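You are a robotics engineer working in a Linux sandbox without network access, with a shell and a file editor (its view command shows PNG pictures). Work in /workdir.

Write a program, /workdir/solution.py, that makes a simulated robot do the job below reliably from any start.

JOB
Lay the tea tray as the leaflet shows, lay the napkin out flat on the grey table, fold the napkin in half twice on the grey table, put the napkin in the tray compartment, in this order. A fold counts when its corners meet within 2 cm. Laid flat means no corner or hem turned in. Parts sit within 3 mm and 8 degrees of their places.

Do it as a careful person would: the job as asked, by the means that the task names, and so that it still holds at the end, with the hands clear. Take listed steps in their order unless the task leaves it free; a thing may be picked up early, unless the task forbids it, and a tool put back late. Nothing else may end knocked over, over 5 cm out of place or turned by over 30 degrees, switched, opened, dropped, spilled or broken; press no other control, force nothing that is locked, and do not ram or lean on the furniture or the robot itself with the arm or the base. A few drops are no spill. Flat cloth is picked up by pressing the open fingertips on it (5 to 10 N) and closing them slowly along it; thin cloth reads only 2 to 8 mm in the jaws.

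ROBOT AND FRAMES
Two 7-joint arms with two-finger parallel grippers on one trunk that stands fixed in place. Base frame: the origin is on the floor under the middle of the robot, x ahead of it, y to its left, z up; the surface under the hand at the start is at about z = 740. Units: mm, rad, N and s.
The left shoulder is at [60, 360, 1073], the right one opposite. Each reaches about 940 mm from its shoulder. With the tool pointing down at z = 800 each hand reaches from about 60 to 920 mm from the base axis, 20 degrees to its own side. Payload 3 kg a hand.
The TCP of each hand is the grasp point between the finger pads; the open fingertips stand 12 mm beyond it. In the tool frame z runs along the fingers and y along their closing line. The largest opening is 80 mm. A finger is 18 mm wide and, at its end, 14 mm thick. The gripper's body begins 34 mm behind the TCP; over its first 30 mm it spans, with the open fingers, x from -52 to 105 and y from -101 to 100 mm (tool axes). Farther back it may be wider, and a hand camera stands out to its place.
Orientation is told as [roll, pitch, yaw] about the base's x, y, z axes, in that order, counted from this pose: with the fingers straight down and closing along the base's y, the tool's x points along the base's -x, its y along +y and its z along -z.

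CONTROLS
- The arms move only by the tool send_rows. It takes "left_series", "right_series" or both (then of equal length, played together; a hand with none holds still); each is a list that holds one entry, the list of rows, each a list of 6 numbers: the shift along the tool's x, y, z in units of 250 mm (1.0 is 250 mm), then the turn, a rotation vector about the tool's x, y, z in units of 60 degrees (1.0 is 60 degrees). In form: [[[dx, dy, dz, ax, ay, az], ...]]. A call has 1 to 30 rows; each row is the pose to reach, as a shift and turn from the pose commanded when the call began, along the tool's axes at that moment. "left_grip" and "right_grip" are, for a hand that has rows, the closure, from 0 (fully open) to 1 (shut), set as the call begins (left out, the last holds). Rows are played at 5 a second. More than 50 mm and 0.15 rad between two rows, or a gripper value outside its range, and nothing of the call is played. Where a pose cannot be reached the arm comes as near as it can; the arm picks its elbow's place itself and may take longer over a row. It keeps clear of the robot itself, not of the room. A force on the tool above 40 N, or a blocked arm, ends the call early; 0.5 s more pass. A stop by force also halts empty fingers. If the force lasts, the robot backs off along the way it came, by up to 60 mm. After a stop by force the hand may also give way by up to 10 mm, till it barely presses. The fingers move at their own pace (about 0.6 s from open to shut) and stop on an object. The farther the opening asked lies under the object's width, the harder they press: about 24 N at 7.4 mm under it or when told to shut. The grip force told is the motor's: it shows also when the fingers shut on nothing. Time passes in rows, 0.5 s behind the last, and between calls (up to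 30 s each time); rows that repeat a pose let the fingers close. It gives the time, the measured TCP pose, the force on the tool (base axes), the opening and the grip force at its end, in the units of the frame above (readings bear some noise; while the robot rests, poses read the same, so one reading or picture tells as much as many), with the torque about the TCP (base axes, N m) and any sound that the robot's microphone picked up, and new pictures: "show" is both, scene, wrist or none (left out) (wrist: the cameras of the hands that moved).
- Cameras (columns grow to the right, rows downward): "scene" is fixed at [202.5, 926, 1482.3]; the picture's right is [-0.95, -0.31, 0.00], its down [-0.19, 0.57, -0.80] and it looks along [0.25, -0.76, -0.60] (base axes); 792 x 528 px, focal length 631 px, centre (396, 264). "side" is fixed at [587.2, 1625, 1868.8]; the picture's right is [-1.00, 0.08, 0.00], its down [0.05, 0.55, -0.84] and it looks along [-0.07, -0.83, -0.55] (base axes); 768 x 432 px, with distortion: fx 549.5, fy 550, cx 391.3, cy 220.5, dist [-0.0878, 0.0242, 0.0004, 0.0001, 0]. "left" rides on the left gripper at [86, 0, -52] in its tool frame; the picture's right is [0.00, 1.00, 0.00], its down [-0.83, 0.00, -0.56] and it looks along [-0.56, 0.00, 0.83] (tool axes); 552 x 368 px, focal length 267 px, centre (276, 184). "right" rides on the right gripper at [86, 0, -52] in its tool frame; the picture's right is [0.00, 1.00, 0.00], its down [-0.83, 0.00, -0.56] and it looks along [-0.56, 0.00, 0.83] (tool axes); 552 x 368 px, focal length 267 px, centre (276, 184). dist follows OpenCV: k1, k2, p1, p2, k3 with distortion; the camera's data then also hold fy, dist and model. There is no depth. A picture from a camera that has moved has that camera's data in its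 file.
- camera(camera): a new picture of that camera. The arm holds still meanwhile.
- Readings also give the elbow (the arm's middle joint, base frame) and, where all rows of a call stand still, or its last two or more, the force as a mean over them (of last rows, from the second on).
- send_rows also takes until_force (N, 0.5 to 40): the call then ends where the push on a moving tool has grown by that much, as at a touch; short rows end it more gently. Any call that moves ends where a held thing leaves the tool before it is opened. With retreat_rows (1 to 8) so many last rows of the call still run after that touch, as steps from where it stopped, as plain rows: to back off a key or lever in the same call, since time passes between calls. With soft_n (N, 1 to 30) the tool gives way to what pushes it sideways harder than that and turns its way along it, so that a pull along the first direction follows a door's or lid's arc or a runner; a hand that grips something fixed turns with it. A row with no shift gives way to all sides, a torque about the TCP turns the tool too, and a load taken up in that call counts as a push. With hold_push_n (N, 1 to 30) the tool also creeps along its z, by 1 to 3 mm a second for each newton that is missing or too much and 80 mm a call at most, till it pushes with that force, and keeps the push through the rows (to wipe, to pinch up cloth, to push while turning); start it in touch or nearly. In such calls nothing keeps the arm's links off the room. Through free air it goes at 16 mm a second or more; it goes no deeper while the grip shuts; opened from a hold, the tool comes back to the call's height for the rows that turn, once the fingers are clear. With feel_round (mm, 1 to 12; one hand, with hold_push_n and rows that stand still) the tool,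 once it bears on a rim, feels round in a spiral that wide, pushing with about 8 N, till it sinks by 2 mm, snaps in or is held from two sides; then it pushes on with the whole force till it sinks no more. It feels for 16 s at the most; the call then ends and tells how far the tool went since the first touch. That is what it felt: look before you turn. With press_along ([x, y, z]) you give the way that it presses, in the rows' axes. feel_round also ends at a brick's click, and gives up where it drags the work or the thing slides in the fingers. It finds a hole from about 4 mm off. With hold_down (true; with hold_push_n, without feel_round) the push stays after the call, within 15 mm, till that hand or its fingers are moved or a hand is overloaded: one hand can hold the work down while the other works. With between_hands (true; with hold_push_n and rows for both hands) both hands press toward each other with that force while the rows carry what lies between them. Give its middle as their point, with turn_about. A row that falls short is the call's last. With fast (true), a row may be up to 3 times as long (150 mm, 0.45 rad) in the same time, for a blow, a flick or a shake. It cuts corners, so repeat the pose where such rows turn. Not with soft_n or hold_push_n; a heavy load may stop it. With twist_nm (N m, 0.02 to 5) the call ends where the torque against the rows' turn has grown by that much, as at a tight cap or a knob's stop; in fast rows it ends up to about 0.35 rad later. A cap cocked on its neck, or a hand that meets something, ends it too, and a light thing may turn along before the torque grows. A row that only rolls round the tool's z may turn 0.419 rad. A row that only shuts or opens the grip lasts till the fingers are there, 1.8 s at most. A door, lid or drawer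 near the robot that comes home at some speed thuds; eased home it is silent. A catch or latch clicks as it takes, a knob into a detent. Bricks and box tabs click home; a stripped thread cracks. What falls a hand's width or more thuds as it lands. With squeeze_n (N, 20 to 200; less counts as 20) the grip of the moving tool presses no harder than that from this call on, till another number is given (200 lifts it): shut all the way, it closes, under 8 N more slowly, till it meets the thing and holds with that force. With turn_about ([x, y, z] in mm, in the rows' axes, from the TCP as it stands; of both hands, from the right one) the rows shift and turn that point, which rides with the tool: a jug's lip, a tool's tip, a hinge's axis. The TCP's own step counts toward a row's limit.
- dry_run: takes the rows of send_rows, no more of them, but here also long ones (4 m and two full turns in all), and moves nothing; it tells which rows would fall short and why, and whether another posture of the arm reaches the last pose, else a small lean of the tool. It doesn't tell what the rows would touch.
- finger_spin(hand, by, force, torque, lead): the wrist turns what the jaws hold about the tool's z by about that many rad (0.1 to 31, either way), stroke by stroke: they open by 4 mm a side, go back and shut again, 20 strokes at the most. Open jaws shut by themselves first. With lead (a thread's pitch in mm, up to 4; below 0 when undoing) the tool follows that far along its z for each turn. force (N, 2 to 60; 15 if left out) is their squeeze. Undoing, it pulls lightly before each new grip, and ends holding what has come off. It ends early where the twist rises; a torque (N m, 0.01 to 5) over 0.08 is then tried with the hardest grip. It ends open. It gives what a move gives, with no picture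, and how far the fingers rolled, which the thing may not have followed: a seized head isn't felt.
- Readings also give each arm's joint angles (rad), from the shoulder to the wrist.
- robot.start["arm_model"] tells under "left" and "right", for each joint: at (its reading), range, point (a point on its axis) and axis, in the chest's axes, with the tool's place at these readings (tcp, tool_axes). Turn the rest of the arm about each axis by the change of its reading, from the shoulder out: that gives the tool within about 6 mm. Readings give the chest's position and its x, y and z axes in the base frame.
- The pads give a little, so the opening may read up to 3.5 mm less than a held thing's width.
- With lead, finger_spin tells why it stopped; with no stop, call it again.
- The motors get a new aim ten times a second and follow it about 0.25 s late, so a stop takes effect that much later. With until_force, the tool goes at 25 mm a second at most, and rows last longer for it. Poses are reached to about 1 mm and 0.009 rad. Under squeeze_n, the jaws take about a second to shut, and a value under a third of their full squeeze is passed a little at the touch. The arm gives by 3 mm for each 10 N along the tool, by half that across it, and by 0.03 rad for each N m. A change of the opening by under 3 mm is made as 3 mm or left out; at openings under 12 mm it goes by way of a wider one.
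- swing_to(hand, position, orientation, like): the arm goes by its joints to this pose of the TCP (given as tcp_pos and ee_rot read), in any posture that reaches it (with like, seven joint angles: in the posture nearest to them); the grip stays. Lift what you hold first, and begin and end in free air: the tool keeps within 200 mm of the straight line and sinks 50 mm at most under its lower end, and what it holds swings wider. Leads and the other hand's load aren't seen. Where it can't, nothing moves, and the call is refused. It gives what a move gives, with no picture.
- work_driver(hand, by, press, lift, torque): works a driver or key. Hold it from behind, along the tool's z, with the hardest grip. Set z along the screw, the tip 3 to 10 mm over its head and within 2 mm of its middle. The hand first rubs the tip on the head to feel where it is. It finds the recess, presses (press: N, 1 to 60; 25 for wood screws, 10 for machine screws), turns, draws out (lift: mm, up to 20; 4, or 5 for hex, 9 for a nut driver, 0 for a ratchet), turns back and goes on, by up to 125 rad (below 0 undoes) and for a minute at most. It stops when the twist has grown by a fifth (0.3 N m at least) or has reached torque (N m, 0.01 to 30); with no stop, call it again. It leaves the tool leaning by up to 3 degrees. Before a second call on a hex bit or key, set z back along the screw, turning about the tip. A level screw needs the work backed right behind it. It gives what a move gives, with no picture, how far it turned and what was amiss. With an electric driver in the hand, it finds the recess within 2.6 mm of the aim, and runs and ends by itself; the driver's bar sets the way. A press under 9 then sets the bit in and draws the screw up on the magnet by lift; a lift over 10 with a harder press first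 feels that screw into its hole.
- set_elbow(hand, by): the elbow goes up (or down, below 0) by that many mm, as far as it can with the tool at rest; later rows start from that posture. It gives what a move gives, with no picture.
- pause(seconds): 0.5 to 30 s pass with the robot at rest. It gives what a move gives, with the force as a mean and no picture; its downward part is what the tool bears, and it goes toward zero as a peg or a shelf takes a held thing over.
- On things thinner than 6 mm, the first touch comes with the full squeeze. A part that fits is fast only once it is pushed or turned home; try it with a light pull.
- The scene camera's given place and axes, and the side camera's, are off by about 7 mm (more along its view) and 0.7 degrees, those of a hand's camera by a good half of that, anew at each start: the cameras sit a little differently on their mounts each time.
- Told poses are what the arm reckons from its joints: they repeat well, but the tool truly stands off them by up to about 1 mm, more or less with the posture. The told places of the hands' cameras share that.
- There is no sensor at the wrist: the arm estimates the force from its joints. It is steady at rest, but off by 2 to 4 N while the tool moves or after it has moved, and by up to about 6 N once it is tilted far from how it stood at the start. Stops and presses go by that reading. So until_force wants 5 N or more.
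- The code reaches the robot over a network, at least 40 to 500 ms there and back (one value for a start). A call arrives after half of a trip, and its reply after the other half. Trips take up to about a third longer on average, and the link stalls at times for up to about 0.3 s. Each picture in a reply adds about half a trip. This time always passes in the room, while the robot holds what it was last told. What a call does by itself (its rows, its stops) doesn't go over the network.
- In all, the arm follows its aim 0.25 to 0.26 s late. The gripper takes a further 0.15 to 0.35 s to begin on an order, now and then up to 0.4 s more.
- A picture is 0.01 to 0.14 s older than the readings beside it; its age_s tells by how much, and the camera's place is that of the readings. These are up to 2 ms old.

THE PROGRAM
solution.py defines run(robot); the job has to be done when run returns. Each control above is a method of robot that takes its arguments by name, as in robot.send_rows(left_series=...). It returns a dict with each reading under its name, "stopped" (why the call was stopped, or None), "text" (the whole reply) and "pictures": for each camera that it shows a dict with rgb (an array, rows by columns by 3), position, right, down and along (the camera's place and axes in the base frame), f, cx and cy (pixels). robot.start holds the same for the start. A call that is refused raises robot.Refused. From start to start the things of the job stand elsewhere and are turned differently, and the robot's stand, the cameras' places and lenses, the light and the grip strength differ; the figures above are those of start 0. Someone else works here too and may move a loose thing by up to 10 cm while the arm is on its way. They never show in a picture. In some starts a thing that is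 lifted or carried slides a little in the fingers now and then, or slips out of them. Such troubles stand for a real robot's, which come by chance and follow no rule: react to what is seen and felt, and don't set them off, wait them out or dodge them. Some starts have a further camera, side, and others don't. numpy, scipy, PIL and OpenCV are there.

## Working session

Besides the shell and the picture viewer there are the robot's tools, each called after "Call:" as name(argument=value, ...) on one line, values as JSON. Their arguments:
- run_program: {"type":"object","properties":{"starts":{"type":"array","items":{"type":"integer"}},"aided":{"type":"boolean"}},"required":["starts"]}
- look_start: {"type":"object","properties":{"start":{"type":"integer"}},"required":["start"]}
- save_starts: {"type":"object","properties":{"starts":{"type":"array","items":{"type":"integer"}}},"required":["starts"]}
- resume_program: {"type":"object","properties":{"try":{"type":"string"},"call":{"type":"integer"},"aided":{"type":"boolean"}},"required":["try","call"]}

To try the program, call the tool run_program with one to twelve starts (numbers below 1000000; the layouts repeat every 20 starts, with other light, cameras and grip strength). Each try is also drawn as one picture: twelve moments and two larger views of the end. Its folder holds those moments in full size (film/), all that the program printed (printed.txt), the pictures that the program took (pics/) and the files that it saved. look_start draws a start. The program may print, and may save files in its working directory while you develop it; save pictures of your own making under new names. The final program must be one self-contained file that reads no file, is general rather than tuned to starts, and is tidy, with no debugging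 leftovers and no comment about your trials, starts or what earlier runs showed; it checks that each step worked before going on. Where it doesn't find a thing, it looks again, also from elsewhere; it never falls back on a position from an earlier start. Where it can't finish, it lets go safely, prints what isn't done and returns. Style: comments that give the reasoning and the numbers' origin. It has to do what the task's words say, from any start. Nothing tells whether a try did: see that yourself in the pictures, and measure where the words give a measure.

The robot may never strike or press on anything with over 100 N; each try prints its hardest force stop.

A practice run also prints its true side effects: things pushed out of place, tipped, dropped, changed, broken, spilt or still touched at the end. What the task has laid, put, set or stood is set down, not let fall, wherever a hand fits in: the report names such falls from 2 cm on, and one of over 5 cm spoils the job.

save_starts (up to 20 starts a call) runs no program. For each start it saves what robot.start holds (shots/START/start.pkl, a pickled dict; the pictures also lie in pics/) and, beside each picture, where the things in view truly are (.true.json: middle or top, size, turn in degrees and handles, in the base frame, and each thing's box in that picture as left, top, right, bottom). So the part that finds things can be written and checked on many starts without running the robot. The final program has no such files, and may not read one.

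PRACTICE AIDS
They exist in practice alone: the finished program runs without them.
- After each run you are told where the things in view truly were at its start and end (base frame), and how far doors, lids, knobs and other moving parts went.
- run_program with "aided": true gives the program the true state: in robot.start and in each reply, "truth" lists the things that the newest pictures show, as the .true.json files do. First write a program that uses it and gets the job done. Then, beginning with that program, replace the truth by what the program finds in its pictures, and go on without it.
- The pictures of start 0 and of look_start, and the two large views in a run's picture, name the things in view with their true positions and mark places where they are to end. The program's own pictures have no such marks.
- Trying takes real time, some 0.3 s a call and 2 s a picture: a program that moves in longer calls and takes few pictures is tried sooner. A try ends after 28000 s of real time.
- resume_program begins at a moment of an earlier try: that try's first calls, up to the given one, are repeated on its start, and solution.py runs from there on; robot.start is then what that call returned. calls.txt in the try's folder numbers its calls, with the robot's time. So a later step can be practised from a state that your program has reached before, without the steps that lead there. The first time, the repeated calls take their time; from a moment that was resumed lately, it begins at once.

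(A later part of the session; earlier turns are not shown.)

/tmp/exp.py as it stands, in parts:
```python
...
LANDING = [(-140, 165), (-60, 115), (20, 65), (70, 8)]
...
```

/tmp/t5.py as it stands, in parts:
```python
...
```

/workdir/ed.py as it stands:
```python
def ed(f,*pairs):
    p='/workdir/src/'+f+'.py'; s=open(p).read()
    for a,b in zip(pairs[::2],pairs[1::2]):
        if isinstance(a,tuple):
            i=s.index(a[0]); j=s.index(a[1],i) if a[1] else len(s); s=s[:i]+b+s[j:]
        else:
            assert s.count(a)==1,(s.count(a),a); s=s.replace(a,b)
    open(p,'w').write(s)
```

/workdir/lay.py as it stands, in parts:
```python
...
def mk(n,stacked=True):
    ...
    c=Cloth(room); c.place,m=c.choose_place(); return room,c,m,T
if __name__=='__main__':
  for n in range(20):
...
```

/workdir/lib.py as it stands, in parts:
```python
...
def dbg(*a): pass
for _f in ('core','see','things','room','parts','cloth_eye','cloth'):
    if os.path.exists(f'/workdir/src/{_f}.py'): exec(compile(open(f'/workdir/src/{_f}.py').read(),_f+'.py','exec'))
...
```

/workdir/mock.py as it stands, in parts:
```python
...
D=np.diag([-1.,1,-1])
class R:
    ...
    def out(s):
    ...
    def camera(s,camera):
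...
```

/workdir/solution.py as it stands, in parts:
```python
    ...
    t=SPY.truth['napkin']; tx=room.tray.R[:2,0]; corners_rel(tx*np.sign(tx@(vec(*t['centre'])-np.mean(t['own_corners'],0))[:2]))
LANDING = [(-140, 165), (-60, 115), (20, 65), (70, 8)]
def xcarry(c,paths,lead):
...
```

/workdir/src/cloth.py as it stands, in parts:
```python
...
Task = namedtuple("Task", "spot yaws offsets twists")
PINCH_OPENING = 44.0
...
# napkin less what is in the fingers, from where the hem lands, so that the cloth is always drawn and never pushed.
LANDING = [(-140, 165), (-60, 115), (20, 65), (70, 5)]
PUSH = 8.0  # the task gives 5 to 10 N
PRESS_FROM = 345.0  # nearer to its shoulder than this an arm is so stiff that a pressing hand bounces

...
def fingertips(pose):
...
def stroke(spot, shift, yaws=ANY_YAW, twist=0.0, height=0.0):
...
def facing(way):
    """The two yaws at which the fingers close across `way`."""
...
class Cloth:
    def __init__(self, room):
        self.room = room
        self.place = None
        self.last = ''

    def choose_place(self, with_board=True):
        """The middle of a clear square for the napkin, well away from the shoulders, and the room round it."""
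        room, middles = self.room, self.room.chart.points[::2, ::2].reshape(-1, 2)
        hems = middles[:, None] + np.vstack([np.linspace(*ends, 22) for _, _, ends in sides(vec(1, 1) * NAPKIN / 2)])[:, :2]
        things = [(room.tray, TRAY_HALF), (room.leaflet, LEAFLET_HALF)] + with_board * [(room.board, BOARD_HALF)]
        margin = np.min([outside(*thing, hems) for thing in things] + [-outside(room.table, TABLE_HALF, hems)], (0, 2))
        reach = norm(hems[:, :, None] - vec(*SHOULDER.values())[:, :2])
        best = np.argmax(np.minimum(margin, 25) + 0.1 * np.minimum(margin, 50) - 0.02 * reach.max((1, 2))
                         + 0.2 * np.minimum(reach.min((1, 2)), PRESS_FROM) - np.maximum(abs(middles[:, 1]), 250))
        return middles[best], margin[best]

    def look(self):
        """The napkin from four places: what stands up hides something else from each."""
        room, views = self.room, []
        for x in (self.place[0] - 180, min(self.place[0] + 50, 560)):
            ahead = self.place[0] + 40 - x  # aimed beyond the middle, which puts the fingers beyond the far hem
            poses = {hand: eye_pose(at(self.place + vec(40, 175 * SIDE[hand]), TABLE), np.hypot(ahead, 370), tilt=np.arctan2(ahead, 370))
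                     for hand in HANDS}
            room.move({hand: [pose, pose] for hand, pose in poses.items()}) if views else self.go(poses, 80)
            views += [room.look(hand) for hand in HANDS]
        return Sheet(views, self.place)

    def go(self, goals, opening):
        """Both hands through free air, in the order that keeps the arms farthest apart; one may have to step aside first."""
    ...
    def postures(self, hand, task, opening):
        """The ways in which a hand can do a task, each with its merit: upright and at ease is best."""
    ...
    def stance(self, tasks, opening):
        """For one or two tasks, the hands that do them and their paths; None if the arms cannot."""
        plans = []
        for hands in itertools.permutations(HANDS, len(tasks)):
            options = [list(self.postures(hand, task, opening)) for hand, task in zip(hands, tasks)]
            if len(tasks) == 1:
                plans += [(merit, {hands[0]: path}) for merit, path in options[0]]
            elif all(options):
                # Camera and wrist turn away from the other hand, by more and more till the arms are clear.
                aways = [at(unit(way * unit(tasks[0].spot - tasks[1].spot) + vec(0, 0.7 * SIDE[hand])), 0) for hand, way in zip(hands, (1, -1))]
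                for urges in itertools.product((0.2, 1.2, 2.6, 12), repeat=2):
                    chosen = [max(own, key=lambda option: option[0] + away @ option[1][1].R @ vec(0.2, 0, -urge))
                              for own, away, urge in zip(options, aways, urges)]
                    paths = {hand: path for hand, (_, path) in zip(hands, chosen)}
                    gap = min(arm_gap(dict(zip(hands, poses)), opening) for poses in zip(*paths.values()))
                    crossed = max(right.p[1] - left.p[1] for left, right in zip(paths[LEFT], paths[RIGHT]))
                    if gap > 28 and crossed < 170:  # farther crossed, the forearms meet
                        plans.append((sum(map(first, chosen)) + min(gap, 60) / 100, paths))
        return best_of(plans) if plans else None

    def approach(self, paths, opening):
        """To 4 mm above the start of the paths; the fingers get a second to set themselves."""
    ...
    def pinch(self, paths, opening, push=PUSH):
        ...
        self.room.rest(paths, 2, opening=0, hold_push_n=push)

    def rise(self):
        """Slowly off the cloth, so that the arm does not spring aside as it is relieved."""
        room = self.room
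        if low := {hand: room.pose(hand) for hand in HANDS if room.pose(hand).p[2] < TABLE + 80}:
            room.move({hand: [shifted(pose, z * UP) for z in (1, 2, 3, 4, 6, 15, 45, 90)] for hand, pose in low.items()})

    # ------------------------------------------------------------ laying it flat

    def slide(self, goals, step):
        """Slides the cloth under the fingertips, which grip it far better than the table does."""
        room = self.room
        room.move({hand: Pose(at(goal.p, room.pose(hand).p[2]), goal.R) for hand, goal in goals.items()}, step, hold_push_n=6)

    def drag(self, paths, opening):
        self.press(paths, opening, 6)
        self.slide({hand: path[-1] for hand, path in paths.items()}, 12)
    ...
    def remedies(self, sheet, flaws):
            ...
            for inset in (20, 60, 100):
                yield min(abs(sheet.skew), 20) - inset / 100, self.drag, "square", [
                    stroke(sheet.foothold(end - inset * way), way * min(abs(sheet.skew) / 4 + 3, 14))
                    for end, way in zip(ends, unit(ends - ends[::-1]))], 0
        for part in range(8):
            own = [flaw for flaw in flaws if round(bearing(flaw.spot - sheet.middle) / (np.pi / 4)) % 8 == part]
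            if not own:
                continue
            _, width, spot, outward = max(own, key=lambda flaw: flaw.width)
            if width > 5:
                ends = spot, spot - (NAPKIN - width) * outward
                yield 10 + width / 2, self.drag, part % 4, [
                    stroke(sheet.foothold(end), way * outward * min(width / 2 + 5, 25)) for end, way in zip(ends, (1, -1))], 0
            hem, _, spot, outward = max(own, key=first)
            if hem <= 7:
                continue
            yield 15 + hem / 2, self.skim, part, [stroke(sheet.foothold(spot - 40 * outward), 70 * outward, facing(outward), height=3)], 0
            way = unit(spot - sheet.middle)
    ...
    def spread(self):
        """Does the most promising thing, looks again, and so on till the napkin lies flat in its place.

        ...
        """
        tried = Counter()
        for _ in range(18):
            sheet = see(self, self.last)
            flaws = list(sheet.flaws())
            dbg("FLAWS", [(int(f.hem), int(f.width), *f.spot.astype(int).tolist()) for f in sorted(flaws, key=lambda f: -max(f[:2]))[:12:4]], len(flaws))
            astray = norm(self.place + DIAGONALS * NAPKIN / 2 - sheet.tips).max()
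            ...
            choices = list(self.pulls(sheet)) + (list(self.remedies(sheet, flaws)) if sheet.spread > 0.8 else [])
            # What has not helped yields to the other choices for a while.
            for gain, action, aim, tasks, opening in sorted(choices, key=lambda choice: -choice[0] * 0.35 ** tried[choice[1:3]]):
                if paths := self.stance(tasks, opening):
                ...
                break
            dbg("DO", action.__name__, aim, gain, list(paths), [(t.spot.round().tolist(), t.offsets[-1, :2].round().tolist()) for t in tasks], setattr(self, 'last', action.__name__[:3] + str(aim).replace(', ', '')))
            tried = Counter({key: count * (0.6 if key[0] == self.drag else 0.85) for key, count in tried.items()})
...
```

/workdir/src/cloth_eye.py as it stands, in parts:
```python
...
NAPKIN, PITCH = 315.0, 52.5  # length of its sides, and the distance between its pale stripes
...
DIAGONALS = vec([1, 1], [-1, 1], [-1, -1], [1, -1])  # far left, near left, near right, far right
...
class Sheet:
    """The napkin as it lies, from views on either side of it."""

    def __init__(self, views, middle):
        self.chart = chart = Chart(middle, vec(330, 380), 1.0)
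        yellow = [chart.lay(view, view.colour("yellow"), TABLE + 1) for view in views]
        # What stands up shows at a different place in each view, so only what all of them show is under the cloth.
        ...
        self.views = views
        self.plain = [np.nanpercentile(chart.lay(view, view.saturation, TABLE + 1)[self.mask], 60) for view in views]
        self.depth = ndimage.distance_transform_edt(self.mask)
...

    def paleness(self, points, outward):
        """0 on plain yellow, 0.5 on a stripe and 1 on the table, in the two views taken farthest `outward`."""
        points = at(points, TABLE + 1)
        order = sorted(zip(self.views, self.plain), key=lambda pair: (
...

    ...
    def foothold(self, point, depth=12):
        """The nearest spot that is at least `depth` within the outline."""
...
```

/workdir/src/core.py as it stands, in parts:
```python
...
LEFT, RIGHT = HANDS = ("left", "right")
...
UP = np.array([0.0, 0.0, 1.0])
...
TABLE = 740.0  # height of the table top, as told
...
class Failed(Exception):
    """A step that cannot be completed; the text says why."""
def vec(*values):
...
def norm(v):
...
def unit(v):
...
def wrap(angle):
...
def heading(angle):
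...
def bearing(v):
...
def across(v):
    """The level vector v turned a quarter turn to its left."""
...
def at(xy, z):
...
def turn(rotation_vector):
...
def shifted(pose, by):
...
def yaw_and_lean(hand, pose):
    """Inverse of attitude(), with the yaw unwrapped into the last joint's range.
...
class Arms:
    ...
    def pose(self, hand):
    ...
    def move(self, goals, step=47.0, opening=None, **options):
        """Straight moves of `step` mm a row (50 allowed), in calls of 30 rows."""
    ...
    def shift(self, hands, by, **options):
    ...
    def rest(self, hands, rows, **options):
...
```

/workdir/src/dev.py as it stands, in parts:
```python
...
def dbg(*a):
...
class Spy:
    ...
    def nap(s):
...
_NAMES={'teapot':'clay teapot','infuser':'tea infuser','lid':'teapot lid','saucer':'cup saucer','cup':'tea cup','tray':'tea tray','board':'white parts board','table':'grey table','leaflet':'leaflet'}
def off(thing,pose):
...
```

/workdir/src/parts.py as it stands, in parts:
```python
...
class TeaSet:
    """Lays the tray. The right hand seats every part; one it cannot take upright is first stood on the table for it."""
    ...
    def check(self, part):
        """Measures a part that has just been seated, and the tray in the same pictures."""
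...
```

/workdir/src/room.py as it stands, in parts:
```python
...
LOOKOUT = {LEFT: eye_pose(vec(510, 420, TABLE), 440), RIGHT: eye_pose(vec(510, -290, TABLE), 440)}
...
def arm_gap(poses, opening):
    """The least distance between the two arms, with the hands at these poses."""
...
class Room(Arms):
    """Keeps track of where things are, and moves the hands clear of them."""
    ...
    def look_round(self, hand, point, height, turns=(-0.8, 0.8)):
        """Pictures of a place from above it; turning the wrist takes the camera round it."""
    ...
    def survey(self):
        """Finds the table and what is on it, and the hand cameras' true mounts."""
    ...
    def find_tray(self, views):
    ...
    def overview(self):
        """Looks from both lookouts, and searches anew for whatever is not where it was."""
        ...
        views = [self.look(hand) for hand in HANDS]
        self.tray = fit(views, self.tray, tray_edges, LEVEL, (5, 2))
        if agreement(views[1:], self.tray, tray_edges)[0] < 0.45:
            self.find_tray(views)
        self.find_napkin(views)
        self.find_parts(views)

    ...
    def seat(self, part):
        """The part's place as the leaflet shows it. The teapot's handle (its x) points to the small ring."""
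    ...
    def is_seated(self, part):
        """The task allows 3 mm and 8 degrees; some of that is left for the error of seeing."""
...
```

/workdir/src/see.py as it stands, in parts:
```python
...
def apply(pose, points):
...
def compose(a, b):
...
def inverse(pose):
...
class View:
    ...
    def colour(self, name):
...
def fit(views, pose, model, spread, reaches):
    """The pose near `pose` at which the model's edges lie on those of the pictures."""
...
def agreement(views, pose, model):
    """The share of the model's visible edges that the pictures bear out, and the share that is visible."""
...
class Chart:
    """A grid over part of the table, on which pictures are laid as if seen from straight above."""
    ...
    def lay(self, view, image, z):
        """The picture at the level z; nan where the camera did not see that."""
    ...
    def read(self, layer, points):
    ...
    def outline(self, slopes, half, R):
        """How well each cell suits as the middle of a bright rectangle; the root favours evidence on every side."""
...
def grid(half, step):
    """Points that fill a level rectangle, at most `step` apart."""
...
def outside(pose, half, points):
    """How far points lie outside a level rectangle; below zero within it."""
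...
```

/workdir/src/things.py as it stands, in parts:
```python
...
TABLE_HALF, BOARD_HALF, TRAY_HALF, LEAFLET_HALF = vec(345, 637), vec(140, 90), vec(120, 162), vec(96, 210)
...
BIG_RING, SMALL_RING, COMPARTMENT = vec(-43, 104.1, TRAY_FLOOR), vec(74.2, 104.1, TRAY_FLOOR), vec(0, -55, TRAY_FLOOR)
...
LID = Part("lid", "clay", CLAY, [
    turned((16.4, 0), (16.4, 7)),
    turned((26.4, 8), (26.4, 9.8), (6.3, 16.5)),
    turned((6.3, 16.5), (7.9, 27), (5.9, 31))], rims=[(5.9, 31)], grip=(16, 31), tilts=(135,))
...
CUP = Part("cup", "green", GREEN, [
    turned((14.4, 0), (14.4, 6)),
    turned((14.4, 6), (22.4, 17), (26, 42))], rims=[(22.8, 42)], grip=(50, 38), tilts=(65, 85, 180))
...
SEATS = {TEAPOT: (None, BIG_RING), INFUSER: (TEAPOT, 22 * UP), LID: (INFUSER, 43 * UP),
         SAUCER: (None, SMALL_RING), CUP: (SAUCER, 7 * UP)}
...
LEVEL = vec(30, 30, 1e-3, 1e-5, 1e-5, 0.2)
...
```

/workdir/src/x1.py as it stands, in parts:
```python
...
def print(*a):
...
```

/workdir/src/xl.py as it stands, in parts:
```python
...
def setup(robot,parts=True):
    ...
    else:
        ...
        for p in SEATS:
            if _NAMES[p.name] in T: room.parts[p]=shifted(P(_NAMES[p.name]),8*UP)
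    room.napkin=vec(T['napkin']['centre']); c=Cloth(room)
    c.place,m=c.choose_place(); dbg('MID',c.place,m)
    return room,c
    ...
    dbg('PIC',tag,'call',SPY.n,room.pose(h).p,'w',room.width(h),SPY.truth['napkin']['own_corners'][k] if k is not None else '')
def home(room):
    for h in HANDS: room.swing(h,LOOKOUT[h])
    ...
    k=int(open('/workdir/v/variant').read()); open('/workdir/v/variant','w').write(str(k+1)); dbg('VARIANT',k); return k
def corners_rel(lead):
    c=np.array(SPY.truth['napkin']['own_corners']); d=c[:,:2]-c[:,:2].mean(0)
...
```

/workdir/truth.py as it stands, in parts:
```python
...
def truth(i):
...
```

View /workdir/v/a.jpg

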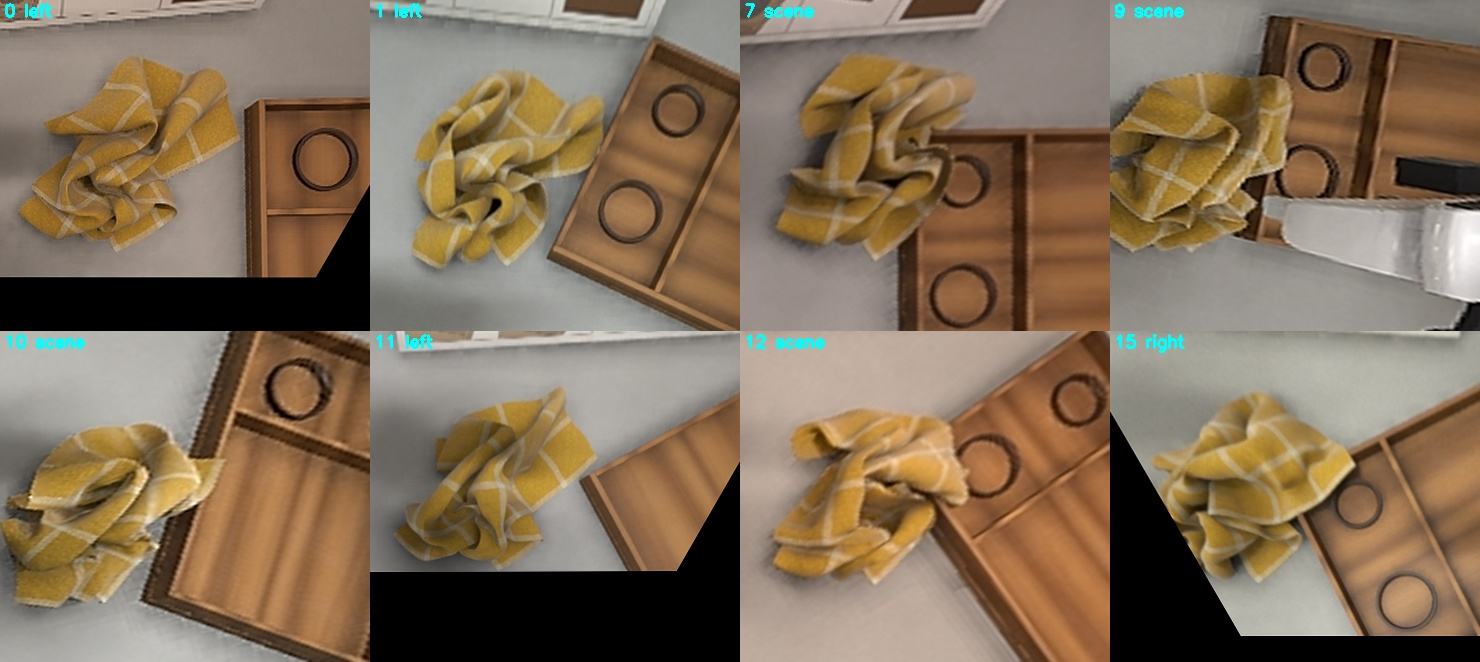

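```bash
cd /workdir; python3 - <<'E'
from ed import ed
ed('cloth',
"(20, 65), (70, 5)]","(20, 65), (70, 8)]",
"""        self.place = None
        self.last = ''
""","""        self.place = self.board_home = None
""",
"""- 0.02 * reach.max((1, 2))
                         + 0.2 * np.minimum(reach.min((1, 2)), PRESS_FROM) - np.maximum(abs(middles[:, 1]), 250))
        return middles[best], margin[best]
""","""- 0.02 * reach.max((1, 2))
                         + 0.2 * np.minimum(reach.min((1, 2)), PRESS_FROM) - np.maximum(reach.max((1, 2)), 1000))
        self.place = middles[best]
        dbg("PLACE", self.place, margin[best])
        return margin[best]
""",
'''"""The middle of a clear square for the napkin, well away from the shoulders, and the room round it."""''','''"""Chooses a clear square for the napkin, not too near either shoulder nor too far, and gives the room round it."""''',
"""        return Sheet(views, self.place)
""","""        sheet = Sheet(views, self.place)
        dbg(seen(sheet))
        return sheet
""",
"""                plans += [(merit, {hands[0]: path}) for merit, path in options[0]]
""","""                plans += [(merit, {hands[0]: path}) for merit, path in sorted(options[0], key=first)[-8:]
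                          if all(arm_gap({**LOOKOUT, hands[0]: pose}, opening) > 28 for pose in path)]
""",
"""    # ------------------------------------------------------------ laying it flat
""",'''    # ------------------------------------------------------------ making room

    def clear_tray(self):
        """Draws the heap aside if part of it lies on the tray, in the way of the tea set."""
        tray = self.room.tray
        self.choose_place(with_board=False)
        for _ in range(4):
            sheet = self.look()
            gaps = outside(tray, TRAY_HALF, sheet.outline)
            dbg("CLEAR", gaps.min())
            spots = sheet.chart.points[(sheet.depth > 12) & (outside(tray, TRAY_HALF, sheet.chart.points) > 40)]
            if gaps.min() > 0 or not len(spots):
                return
            spot = spots[norm(spots - sheet.outline[gaps.argmin()]).argmin()]
            if paths := self.stance([stroke(spot, (45 - gaps.min()) * unit(self.place - tray.p[:2]))], 0):
                self.attempt(self.drag, paths, 0)

    def make_room(self):
        """Pushes the emptied board aside if the napkin, with a finger's width round it, has no room otherwise."""
        if self.choose_place() < 20:
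            self.choose_place(with_board=False)
            board = self.board_home = self.room.board
            way = board.R[:, 1] * np.sign(board.R[:2, 1] @ (board.p[:2] - self.place))
            square = self.place + grid(vec(1, 1) * NAPKIN / 2, 10)[:, :2]
            self.push_board(board.p + way * next(
                (by for by in range(10, 140, 5) if outside(shifted(board, by * way), BOARD_HALF, square).min() > 30), 140))

    def push_board(self, goal):
        """By the middle of a long side, with the fingers far apart so that it does not turn."""
        room, board = self.room, self.room.board
        way = board.R[:2, 1] * np.sign(board.R[:, 1] @ (goal - board.p))
        start, end = (point[:2] - (BOARD_HALF[1] + 9 + gap) * way for point, gap in ((board.p, 10), (goal, 0)))
        if paths := self.stance([stroke(start, end - start, facing(way), height=1)], 80):
            [(hand, path)] = paths.items()
            self.approach(paths, 80)
            room.move({hand: [path[0], path[-1]]}, step=5, until_force=15)
            expected = shifted(board, at(way * ((fingertips(room.pose(hand)) - start) @ way - 10), 0))
            room.shift([hand], at(-5 * way, 0))
            self.rise()
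            room.board = fit(room.look_round(hand, expected.p, 270), expected, board_edges, LEVEL, (9, 6, 3))
            dbg("BOARD", goal, expected.p, off("board", room.board))

    def return_board(self):
        for _ in range(3):
            if not self.board_home or norm(self.room.board.p - self.board_home.p) < 15:
                return
            self.push_board(self.board_home.p)
        if norm(self.room.board.p - self.board_home.p) > 45:  # the task allows 50
            raise Failed("the board is not back in its place")

    # ------------------------------------------------------------ laying it flat
''',
"""    # ------------------------------------------------------------ making room
""",'''    def attempt(self, action, *arguments):
        """An action whose outcome the next look will tell."""
        try:
            action(*arguments)
        except Failed as failure:
            dbg("FAILED", failure)
            pass
        self.rise()

    # ------------------------------------------------------------ making room
''',
("            _, width, spot, outward = max(own, key=lambda flaw: flaw.width)","            hem, _, spot, outward = max(own, key=first)"),
'''            most = max(flaw.width for flaw in own)
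            # Where a pleat is deepest it may cover the hem, and the finger would pin it; then its shallower end has to do.
            for share, depth in ((1, 12), (0.65, 3), (0.35, 3)) * (most > 5):
                _, width, spot, outward = min(own, key=lambda flaw: abs(flaw.width - share * most))
                ends = spot, spot - (NAPKIN - width) * outward
                yield 10 * share + width / 2, self.drag, (part % 4, "pleat", share), [
                    stroke(sheet.foothold(end, depth), way * outward * np.clip(width / 2 + 5, 5, 25)) for end, way in zip(ends, (1, -1))], 0
'''.replace("* (most > 5)","if most > 5 else ()"),
("        tried = Counter()\n","            dbg(\"FLAWS\""),
'''        tried, best = Counter(), 0
        for _ in range(30):
            sheet = self.look()
            flaws = list(sheet.flaws())
''',
"""            # What has not helped yields to the other choices for a while.
""","""            # What has been tried yields to the other choices for a while, and for longer if it has not helped.
            tried = Counter({key: count * (0.6 if key[0] == self.drag and sheet.spread > best + 0.01 else 0.9) for key, count in tried.items()})
            best = max(best - 0.005, sheet.spread)
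""",
(", setattr(self, 'last'",None),
''')
            tried[action, aim] += 1.4
            self.attempt(action, paths, opening)
        raise Failed("the napkin does not lie flat")

    # ------------------------------------------------------------ folding

    def carry(self, paths, opening):
        """Takes the pinched cloth along the paths; if a hand has missed it, puts it back as it was."""
        room = self.room
        room.move({hand: path[1] for hand, path in paths.items()}, step=15)
        if min(room.width(hand) for hand in paths) < 0.8:
            self.smooth({hand: path[0] for hand, path in paths.items()}, opening)
            raise Failed("the fingers have missed the napkin")
        room.move({hand: path[2] for hand, path in paths.items()}, step=20)
        dbg(pic(room, list(paths)[0], 'hang'))
        if not room.move({hand: path[3:] for hand, path in paths.items()}, step=20):
            room.move({hand: path[-1] for hand, path in paths.items()}, step=20, until_force=10)

    def smooth(self, poses, opening):
        """Undoes a pinch: the fingers press the cloth down and spread it as they open."""
        self.room.move({hand: [shifted(pose, z * UP) for z in (8, 6, 4, 2, 0)] for hand, pose in poses.items()}, step=15)
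        self.room.rest(poses, 4, hold_push_n=FIRM)
        self.room.rest(poses, 6, opening=opening, hold_push_n=FIRM)

    def fold(self, sheet, number):
        """Lifts the cloth by the fold, so that its halves hang together, and lays it down trailing.

        The first fold needs a hand at each end. The second takes one hand in the middle, where it draws both
        halves in without turning them, and the widest opening, so that the lower ply comes up as well.
        """
        line = sheet.mirror_line(number, spare=4 * (number - 1))
        lead, spots = across(line[1] - line[0]), line[sheet.chart.read(sheet.depth, line) > 13]
        spots, opening = (spots[[0, -1]], PINCH_OPENING) if number == 1 else ([spots.mean(0)], 80)
        offsets = vec(*(at(ahead * lead, height) for ahead, height in [(0, 0), (0, 20), (0, 165)] + LANDING))
        paths = self.stance([Task(spot, facing(across(lead)), offsets, np.zeros(len(offsets))) for spot in spots], opening)
        if not paths:
            raise Failed("the hands cannot get at the fold")
        self.pinch(paths, opening, FIRM)
        dbg(shut(self.room, paths, line[0], lead))
        self.carry(paths, opening)
        self.room.rest(paths, 2, opening=30)

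    def stow(self, sheet):
        room = self.room
        line = sheet.mirror_line(2, 0)
        lead = across(line[1] - line[0])
        ahead, aside = vec(lead, across(lead)) @ (sheet.outline - sheet.middle).T
        bite, end = (58, 22) if VARIANT else (15, 45)
        spot = sheet.middle + (ahead[abs(aside) < 15].max() - bite) * lead
        goal = apply(room.tray, COMPARTMENT) - at(spot, TABLE)
        for twist in sorted(wrap(bearing(room.tray.R[:, 0]) - bearing(lead)) + np.arange(-2, 3) * np.pi, key=abs):
            landing = [goal + at((ahead - 70 + end) * heading(bearing(lead) + twist), height) for ahead, height in LANDING]
            offsets = vec(0 * UP, 20 * UP, 250 * UP, at(landing[0], 250), *landing)
            if paths := self.stance([Task(spot, facing(across(lead)), offsets, twist * (np.arange(len(offsets)) > 2))], 70 if VARIANT else 40):
                break
        else:
            raise Failed("the hand cannot get from the napkin to the compartment")
        if VARIANT:
            self.pinch(paths, 80, FIRM)
        else:
            self.go({hand: shifted(path[0], 85 * UP) for hand, path in paths.items()}, 80)
            room.move({hand: shifted(path[0], 11 * UP) for hand, path in paths.items()})
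            room.rest(paths, 8, opening=0)
        dbg(shut(self.room, paths, spot, lead))
        self.carry(paths, 80)
        dbg(setattr(SPY, 'lead', heading(bearing(lead) + twist)))
        if VARIANT:
            self.smooth({hand: shifted(path[-1], -8 * UP) for hand, path in paths.items()}, 80)
        else:
            room.rest(paths, 2, opening=30)

    def fold_twice(self):
        sheet = self.spread()
        for number in (1, 2):
            for _ in range(3):
                self.attempt(self.fold, sheet, number)
                sheet = self.look()
                if sheet.spread < 1.3 * 0.5 ** number:
                    break
        return sheet

    def put_away(self, sheet):
        room = self.room
        room.overview()
        self.attempt(self.stow, sheet)
        middle = apply(room.tray, COMPARTMENT)
        sheet = Sheet(room.look_round(RIGHT, middle, 250), middle[:2], middle[2])
        dbg(seen(sheet, 2))
''',
"PUSH = 8.0  # the task gives 5 to 10 N\n","PUSH, FIRM = 8.0, 15.0  # the task gives 5 to 10 N; to draw a fold evenly, each of the two fingertips needs that much\n",
)
ed('cloth_eye',
"    def __init__(self, views, middle):\n","    def __init__(self, views, middle, ground=TABLE):\n        self.level = ground + 1\n",
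'view.colour("yellow"), TABLE + 1)','view.colour("yellow"), self.level)',
'view.saturation, TABLE + 1)','view.saturation, self.level)',
'points = at(points, TABLE + 1)','points = at(points, self.level)')
ed('room',
"""        self.tray = fit(views, self.tray, tray_edges, LEVEL, (5, 2))
        if agreement(views[1:], self.tray, tray_edges)[0] < 0.45:
            self.find_tray(views)
""","""        riding = {part: compose(inverse(self.tray), self.parts[part]) for part in SEATS if self.is_seated(part)}
        self.tray = fit(views, self.tray, tray_edges, LEVEL, (5, 2))
        dbg("TRAY", agreement(views[1:], self.tray, tray_edges)[0], off("tray", self.tray))
        if agreement(views[1:], self.tray, tray_edges)[0] < 0.45:
            self.find_tray(views)
        self.parts.update({part: compose(self.tray, pose) for part, pose in riding.items()})
""")
E
cat > src/job.py <<'E'


def run(robot):
    room = Room(robot)
    tea_set, cloth = TeaSet(room), Cloth(room)
    try:
        room.survey()
        room.overview()
        cloth.clear_tray()
        tea_set.lay()
        dbg("STAGE laid", SPY.n)
        cloth.make_room()
        cloth.put_away(cloth.fold_twice())
        cloth.return_board()
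        room.overview()
        for part in (LID, CUP):
            tea_set.check(part)
        cloth.go({}, 80)
    except Failed as failure:
        dbg("GIVEUP", failure)
        print("Not done:", failure)
E
python3 - <<'E'
s=open('/workdir/src/dev.py').read()
s+='''
import os as _os
START=int(_os.getcwd().split('start')[-1]) if 'start' in _os.getcwd() else 0
VARIANT=START//20%2
_NS=[0]
def seen(s,k=4):
    for i in range(1,k+1): SPY.log[-i]=(SPY.log[-i][0].strip()+' top%d.'%_NS[0],SPY.log[-i][1])
    dbg('SEE',_NS[0],'call',SPY.n,'spread',s.spread,[(k.tip.round().astype(int).tolist(),round(float(k.sure),2)) for k in s.handles]); _NS[0]+=1
    if 'napkin' in SPY.truth:
        c=SPY.last=SPY.nap()
        if 'lead' in SPY.__dict__: dbg(rel())
    return ''
def rel():
    c=np.array(SPY.truth['napkin']['own_corners']); lead=SPY.lead; d=c[:,:2]-c[:,:2].mean(0); D=norm(c[:,None]-c)
    if D.max()>250: return 'REL1 %s %s'%tuple((vec(-lead,-across(lead))@(c[a]-c[b])[:2]).round().astype(int).tolist() for a,b in((1,0),(2,3)))
    return 'REL back %s side %s max %.0f top %.0f'%((-d@lead).round().astype(int).tolist(),(d@across(lead)).round().astype(int).tolist(),D.max(),SPY.truth['napkin']['top_z'])
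def pic(room,h,tag):
    if not SPY.truth: return ''
    SPY.tag=tag; room.robot.camera(camera=h); SPY.tag=''
    return 'PIC %s call %d w %s %s'%(tag,SPY.n,room.width(h),SPY.truth['napkin']['own_corners'])
def shut(room,paths,spot,lead):
    SPY.lead=lead; [pic(room,h,'shut') for h in paths]
    d=(np.array(SPY.truth['napkin']['own_corners'])-SPY.last)[:,:2] if SPY.truth else np.zeros((4,2))
    return 'SHUT %s off %s w %s draw %s lat %s'%([h[0] for h in paths],[round(float((fingertips(room.pose(h))-spot)@lead),1) for h in paths],[room.width(h) for h in paths],(d@lead).round().astype(int).tolist(),(d@across(lead)).round().astype(int).tolist())
'''
open('/workdir/src/dev.py','w').write(s)
s=open('/workdir/src/xl.py').read()
s=s[:s.index('NS=[0]')].replace("c.place,m=c.choose_place(); dbg('MID',c.place,m)","c.choose_place()").replace("""            if _NAMES[p.name] in T: room.parts[p]=shifted(P(_NAMES[p.name]),8*UP)""","""            if parts==2: room.parts[p]=room.seat(p)
            elif _NAMES[p.name] in T: room.parts[p]=shifted(P(_NAMES[p.name]),8*UP)""")+s[s.index('def home'):s.index('def corners_rel')]
open('/workdir/src/xl.py','w').write(s)
s=open('/workdir/lay.py').read().replace("c.place,m=c.choose_place()","m=c.choose_place()"); open('/workdir/lay.py','w').write(s[:s.index("if __name__")])
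E
cat lib.py | head -20; cat mock.py; cat > /tmp/t3.py <<'E'
import sys; sys.path.insert(0,'/workdir')
from lay import *
import lay
class S:
    def __init__(s,mid,half):
        s.chart=Chart(mid,vec(330,380),1.0); s.mask=(abs(s.chart.points-mid)<half).all(-1); s.depth=ndimage.distance_transform_edt(s.mask); s.middle=mid; s.tips=mid+DIAGONALS*half; s.outline=s.chart.points[s.depth==1]
    mirror_line=Sheet.mirror_line
class Stop(Exception): pass
def show(paths,*a): raise Stop(' '.join('%s(y%.1f l%.2f>y%.1f)'%(h[0],yaw_and_lean(h,p[0])[0],norm(yaw_and_lean(h,p[0])[1]),yaw_and_lean(h,p[-1])[0]) for h,p in paths.items()))
lay.VARIANT=1
for n in range(20):
    room,c,m,T=mk(n); c.pinch=c.approach=show; out=[]
    pb=c.push_board
    def push(goal):
        out.append('by %.0f'%norm(goal-room.board.p)); pb(goal)
    c.push_board=push
    for f in (c.make_room,lambda:c.fold(S(c.place,vec(162,162)),1),lambda:c.fold(S(c.place+vec(0,3),vec(162,79)),2),lambda:c.stow(S(c.place+vec(-15,3),vec(78,80)))):
        try: f(); out.append('-')
        except (Stop,Failed) as e: out.append(str(e))
    corners=[''.join(h[0] for h in HANDS if list(c.postures(h,stroke(c.place+d*120,d*28),0))) for d in DIAGONALS]
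    print(n,c.place,round(m),' | '.join(out),corners)
E
python3 /tmp/t3.py
```

```text
# dev: load the src modules into one namespace
import os,glob,pickle
def dbg(*a): pass
for _f in ('core','see','things','room','parts','cloth_eye','cloth'):
    if os.path.exists(f'/workdir/src/{_f}.py'): exec(compile(open(f'/workdir/src/{_f}.py').read(),_f+'.py','exec'))
from cam import load
from mont import mont
from truth import truth
np.set_printoptions(suppress=True,precision=2,linewidth=220)
def draw(pic,view,items,scale=2,crop=None):
    im=cv2.resize(pic['rgb'],None,fx=scale,fy=scale,interpolation=cv2.INTER_CUBIC)
    for pose,model in items:
        for e in model(view,pose):
            for u in view.project(apply(pose,e.points)):
                if abs(u).max()<2000: cv2.circle(im,tuple(np.round(((u+.5)*scale-.5)*16).astype(int)),16,(0,255,255),-1,cv2.LINE_AA,4)
    return im
# mock.py RUN_N : smoke test of solution.py with an ideal fake robot that replays the logged pictures
import sys,os,pickle,numpy as np,time
from scipy.spatial.transform import Rotation as Ro
run,n=sys.argv[1].split('_'); L=pickle.load(open(f'/workdir/runs/{run}_start{n}/log.pkl','rb'))
skip=int(sys.argv[2]) if len(sys.argv)>2 else 0
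L=[l for l in L if int(l[0].split()[0][1:])>=skip]
os.makedirs('/tmp/m_start'+n,exist_ok=True); os.chdir('/tmp/m_start'+n)
D=np.diag([-1.,1,-1])
class R:
    class Refused(Exception): pass
    def __init__(s):
        s.st=dict(L[0][1]['state']); s.st={k:v for k,v in s.st.items() if 'reach' not in k}; s.st['stopped']=None; s.start=dict(s.st,truth=L[0][1]['truth']); s.i={}; s.n=0
    def out(s):
        s.n+=1
        if s.n>1500: raise SystemExit('too many calls')
        return dict(s.st,text='')
    def camera(s,camera):
        P=[r for _,r in L if camera in r['pictures']] or [L[0][1]]; k=s.i[camera]=s.i.get(camera,-1)+1; r=P[min(k,len(P)-1)]
        return dict(pictures={camera:list(r['pictures'].values())[0]},truth=r['truth'],stopped=None)
    def swing_to(s,hand,position,orientation,like=None):
        s.st[hand+'_tcp_pos']=position; s.st[hand+'_ee_rot']=orientation; return s.out()
    def pause(s,seconds): return s.out()
    def send_rows(s,**k):
        for h in('left','right'):
            if h+'_series' in k:
                rows=np.array(k[h+'_series'][0]); assert 1<=len(rows)<=30,len(rows)
                assert np.linalg.norm(np.diff(np.vstack([np.zeros(6),rows])[:,:3],axis=0),axis=1).max()*250<=50*(3 if k.get('fast') else 1)
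                M=Ro.from_euler('xyz',s.st[h+'_ee_rot']).as_matrix()@D
                s.st[h+'_tcp_pos']=(s.st[h+'_tcp_pos']+M@rows[-1,:3]*250).tolist()
                s.st[h+'_ee_rot']=Ro.from_matrix(M@Ro.from_rotvec(rows[-1,3:]*np.pi/3).as_matrix()@D).as_euler('xyz').tolist()
                if h+'_grip' in k: s.st[h+'_width']=max(80*(1-k[h+'_grip']),2)
                s.st[h+'_force']=[0,0,k.get('hold_push_n',0)]
        return s.out()
g={}; exec(compile(open('/workdir/solution.py').read(),'/workdir/solution.py','exec'),g); t=time.time(); r=R(); g['run'](r)
o=open('out.txt').read() if os.path.exists('out.txt') else ''; print('calls',r.n,'time %.0f'%(time.time()-t),o[o.index('Traceback'):][-900:] if 'Traceback' in o else 'ok')
0 [546. 128.] 26 - | r(y0.0 l0.50>y0.0) l(y0.0 l0.00>y0.0) | l(y-1.6 l0.00>y-1.6) | r(y1.6 l0.00>y0.0) ['l', 'lr', 'lr', 'lr']
1 [540. 104.] 4 by 55 | l(y-1.6 l0.00>y-1.6) | r(y0.0 l0.50>y0.0) l(y0.0 l0.00>y-0.0) | l(y-1.6 l0.00>y-1.6) | r(y1.6 l0.00>y1.1) ['l', 'lr', 'lr', 'lr']
2 [546.  86.] 33 - | r(y0.0 l0.50>y0.0) l(y-0.0 l0.00>y0.0) | l(y-1.6 l0.00>y-1.6) | r(y1.6 l0.00>y2.9) ['l', 'lr', 'lr', 'lr']
3 [504. 146.] 25 - | r(y0.0 l0.50>y0.0) l(y0.0 l0.00>y0.0) | l(y-1.6 l0.00>y-1.6) | r(y1.6 l0.00>y1.7) ['l', 'r', 'lr', 'lr']
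4 [528. 116.] 28 - | r(y0.0 l0.50>y0.0) l(y0.0 l0.00>y0.0) | l(y-1.6 l0.00>y-1.6) | r(y1.6 l0.00>y2.0) ['l', 'r', 'lr', 'lr']
5 [498. 116.] -7 by 75 | l(y-1.6 l0.00>y-1.6) | r(y0.0 l0.50>y0.0) l(y-0.0 l0.00>y0.0) | l(y-1.6 l0.00>y-1.6) | r(y1.6 l0.00>y1.3) ['lr', 'r', 'lr', 'lr']
6 [486. 122.] 26 - | r(y0.0 l0.50>y0.0) l(y0.0 l0.00>y0.0) | l(y-1.6 l0.00>y-1.6) | r(y1.6 l0.00>y1.6) ['lr', 'r', 'lr', 'lr']
7 [450. 236.] -6 by 105 | l(y-1.9 l0.13>y-1.9) | r(y0.0 l0.50>y0.0) l(y0.0 l0.00>y-0.0) | l(y-1.6 l0.13>y-1.6) | r(y1.6 l0.13>y1.6) ['l', 'r', 'lr', 'lr']
8 [504.  32.] 25 - | r(y0.0 l0.50>y0.0) l(y-0.0 l0.13>y-0.0) | r(y1.6 l0.00>y1.6) | r(y1.6 l0.00>y1.5) ['lr', 'lr', 'lr', 'lr']
9 [546. 206.] -11 by 95 | l(y-1.7 l0.00>y-1.7) | r(y0.0 l0.50>y0.0) l(y-0.0 l0.00>y0.0) | l(y-1.6 l0.00>y-1.6) | r(y1.6 l0.13>y1.4) ['l', 'r', 'lr', 'lr']
10 [498. 110.] 15 by 25 | l(y-1.6 l0.00>y-1.6) | r(y0.0 l0.28>y0.0) l(y0.0 l0.13>y-0.0) | l(y-1.6 l0.00>y-1.6) | r(y1.6 l0.00>y2.8) ['lr', 'r', 'lr', 'lr']
11 [552. 188.] 6 by 50 | l(y-1.6 l0.00>y-1.6) | r(y0.0 l0.50>y0.0) l(y0.0 l0.00>y0.0) | l(y-1.6 l0.00>y-1.6) | r(y1.6 l0.00>y0.5) ['l', 'r', 'lr', 'lr']
12 [534. 260.] -5 by 70 | l(y-1.6 l0.00>y-1.6) | r(y0.0 l0.50>y0.0) l(y-0.0 l0.00>y0.0) | l(y-1.6 l0.00>y-1.6) | r(y1.6 l0.28>y0.6) ['l', 'r', 'lr', 'lr']
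13 [480. -46.] 27 - | l(y-0.0 l0.28>y-0.0) r(y0.0 l0.13>y0.0) | l(y-1.6 l0.00>y-1.6) | r(y1.6 l0.00>y1.7) ['lr', 'lr', 'l', 'lr']
14 [540. 134.] 28 - | r(y0.0 l0.50>y0.0) l(y-0.0 l0.00>y-0.0) | l(y-1.6 l0.00>y-1.6) | r(y1.6 l0.00>y2.3) ['l', 'r', 'lr', 'lr']
15 [564. 176.] 20 by 30 | l(y-1.6 l0.00>y-1.6) | the hands cannot get at the fold | l(y-1.6 l0.00>y-1.6) | r(y1.6 l0.00>y2.0) ['l', 'lr', 'lr', 'lr']
16 [480.  38.] 26 - | r(y0.0 l0.28>y0.0) l(y0.0 l0.13>y0.0) | r(y1.6 l0.00>y1.6) | r(y1.6 l0.00>y3.3) ['lr', 'r', 'lr', 'lr']
17 [462.   8.] 25 - | l(y0.0 l0.50>y0.0) r(y0.0 l0.00>y0.0) | r(y1.6 l0.00>y1.6) | r(y1.6 l0.28>y3.4) ['lr', 'r', 'l', 'lr']
18 [540.  80.] 35 - | r(y0.0 l0.50>y0.0) l(y-0.0 l0.00>y0.0) | l(y-1.6 l0.00>y-1.6) | r(y1.6 l0.00>y1.3) ['l', 'lr', 'lr', 'lr']
19 [528. 164.] 8 by 45 | l(y-1.5 l0.00>y-1.5) | r(y0.0 l0.50>y0.0) l(y0.0 l0.00>y-0.0) | l(y-1.6 l0.00>y-1.6) | r(y1.6 l0.00>y1.3) ['l', 'r', 'lr', 'lr']
```

```bash
cd /workdir; python3 - <<'E'
from ed import ed
ed('cloth',"(0, 0.13, -0.13, 0.28, -0.28, 0.5, -0.5)):","(0, 0.13, -0.13, 0.28, -0.28, 0.5, 0.65)):  # farther back, the camera meets the table")
E
cat > /tmp/t4.py <<'E'
import sys; sys.path.insert(0,'/workdir')
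from lay import *
for n in (15,12,2):
    room,c,m,T=mk(n); c.choose_place(False)
    for hs in (HANDS,HANDS[::-1]):
        R=[]
        off=vec(*(at(a*vec(0,1),h) for a,h in [(0,0),(0,165)]+LANDING))
        O=[list(c.postures(h,Task(c.place+vec(d,0),facing(vec(1,0)),off,np.zeros(6)),44)) for h,d in zip(hs,(-150,150))]
        for (ma,a),(mb,b) in itertools.product(*O):
            g=[arm_gap(dict(zip(hs,p)),44) for p in zip(a,b)]
            R.append((round(min(g)),int(np.argmin(g)),round(float(ma+mb),1),[(round(float(yaw_and_lean(h,p[0])[0]),1),round(float(yaw_and_lean(h,p[0])[1][0]),2)) for h,p in zip(hs,(a,b))]))
        print(n,'near',hs[0],sorted(R)[-2:],sorted(R,key=lambda r:r[2])[-1:])
E
python3 /tmp/t4.py
```

```text
15 near left [] []
15 near right [(36, 1, 1.6, [(3.1, -0.65), (0.0, -0.0)]), (48, 1, 1.5, [(3.1, -0.65), (0.0, -0.13)])] [(-41, 1, 3.3, [(3.1, -0.0), (0.0, -0.0)])]
12 near left [] []
12 near right [(50, 1, 1.6, [(3.1, -0.65), (0.0, -0.0)]), (60, 1, 1.5, [(3.1, -0.65), (-0.0, -0.13)])] [(2, 2, 2.9, [(3.1, -0.28), (0.0, -0.0)])]
2 near left [(-19, 2, 1.8, [(-3.1, -0.28), (0.0, -0.28)]), (-19, 2, 1.8, [(0.0, -0.28), (0.0, -0.28)])] [(-67, 2, 2.3, [(-3.1, -0.0), (0.0, -0.28)])]
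2 near right [(55, 2, 2.0, [(3.1, -0.5), (0.0, -0.0)]), (61, 2, 1.3, [(3.1, -0.65), (0.0, -0.0)])] [(-48, 1, 3.2, [(3.1, -0.0), (0.0, -0.13)])]
```

```bash
cd /workdir; python3 - <<'E'
from ed import ed
ed('cloth',"-0.28, 0.5, 0.65)):","-0.28, 0.5)):",
"sheet.mirror_line(number, spare","sheet.mirror_line(number + 1, spare",
"line = sheet.mirror_line(2, 0)","line = sheet.mirror_line(3, 0)")
s=open('/tmp/t3.py').read().replace("S(c.place+vec(0,3),vec(162,79))","S(c.place+vec(-3,0),vec(79,162))").replace("S(c.place+vec(-15,3),vec(78,80))","S(c.place+vec(-3,-15),vec(80,78))"); open('/tmp/t3.py','w').write(s)
E
python3 /tmp/t3.py | sed 's/>y-\?[0-9.]*) \([|lr]\)/) \1/g;s/l0.00//g' | cut -d'[' -f1,2; sed 's/VARIANT=1/VARIANT=0/' /tmp/t3.py > /tmp/t5.py; python3 /tmp/t5.py | awk -F'|' '{print $NF}' | cut -d'[' -f1 | tr '\n' ' '
```

```text
0 [546. 128.] 26 - | r(y1.6 l0.28) l(y-1.6 ) | l(y0.0 ) | l(y0.0 >y0.0) 
1 [540. 104.] 4 by 55 | l(y-1.6 ) | r(y1.6 l0.28) l(y-1.6 ) | l(y0.0 ) | r(y0.0 l0.28>y1.1) 
2 [546.  86.] 33 - | r(y1.6 l0.13) l(y-1.6 ) | l(y0.0 ) | r(y3.1 >y2.9) 
3 [504. 146.] 25 - | r(y1.6 ) l(y-1.6 ) | l(y0.0 ) | r(y3.1 >y1.7) 
4 [528. 116.] 28 - | r(y1.6 ) l(y-1.6 ) | l(y0.0 ) | r(y3.1 >y2.0) 
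5 [498. 116.] -7 by 75 | l(y-1.6 ) | r(y1.6 ) l(y-1.6 ) | l(y-0.0 ) | r(y0.0 l0.13>y1.3) 
6 [486. 122.] 26 - | r(y1.6 l0.50) l(y-1.6 l0.13) | l(y0.0 ) | r(y3.1 >y1.6) 
7 [450. 236.] -6 by 105 | l(y-1.9 l0.13) | r(y1.6 l0.50) l(y1.6 l0.50) | l(y0.0 ) | r(y3.1 >y1.6) 
8 [504.  32.] 25 - | r(y1.6 l0.50) l(y-1.6 l0.13) | l(y0.0 ) | r(y3.1 >y1.5) 
9 [546. 206.] -11 by 95 | l(y-1.7 ) | the hands cannot get at the fold | l(y0.0 ) | r(y0.0 >y1.4) 
10 [498. 110.] 15 by 25 | l(y-1.6 ) | r(y1.6 ) l(y-1.6 ) | l(y0.0 ) | l(y-0.0 >y-0.3) 
11 [552. 188.] 6 by 50 | l(y-1.6 ) | r(y1.6 l0.13) l(y-1.6 ) | l(y-0.0 ) | r(y0.0 l0.13>y0.5) 
12 [534. 260.] -5 by 70 | l(y-1.6 ) | the hands cannot get at the fold | l(y-0.0 ) | l(y-3.1 >y-2.5) 
13 [480. -46.] 27 - | r(y1.6 ) l(y-1.6 ) | r(y0.0 ) | r(y3.1 >y1.7) 
14 [540. 134.] 28 - | r(y1.6 ) l(y-1.6 ) | l(y-0.0 ) | r(y0.0 >y-0.9) 
15 [564. 176.] 20 by 30 | l(y-1.6 ) | r(y1.6 l0.13) l(y-1.6 ) | l(y-0.0 ) | r(y3.1 >y2.0) 
16 [480.  38.] 26 - | r(y1.6 ) l(y-1.6 ) | l(y0.0 ) | r(y0.0 >y0.1) 
17 [462.   8.] 25 - | r(y1.6 ) l(y-1.6 ) | l(y0.0 ) | r(y0.0 l0.13>y0.3) 
18 [540.  80.] 35 - | r(y1.6 ) l(y-1.6 ) | l(y0.0 ) | r(y0.0 l0.13>y1.3) 
19 [528. 164.] 8 by 45 | l(y-1.5 ) | r(y1.6 l0.28) l(y-1.6 ) | l(y0.0 ) | r(y0.0 l0.28>y1.3) Traceback (most recent call last):
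  File "/tmp/t5.py", line 18, in <module>
    try: f(); out.append('-')
         ~^^
  File "/tmp/t5.py", line 17, in <lambda>
    for f in (c.make_room,lambda:c.fold(S(c.place,vec(162,162)),1),lambda:c.fold(S(c.place+vec(-3,0),vec(79,162)),2),lambda:c.stow(S(c.place+vec(-3,-15),vec(80,78)))):
                                                                                                                            ~~~~~~^^^^^^^^^^^^^^^^^^^^^^^^^^^^^^^^^^^
  File "cloth.py", line 388, in stow
  File "cloth.py", line 82, in go
  File "cloth.py", line 73, in crowding
  File "core.py", line 153, in pose
KeyError: 'left_ee_rot'
```

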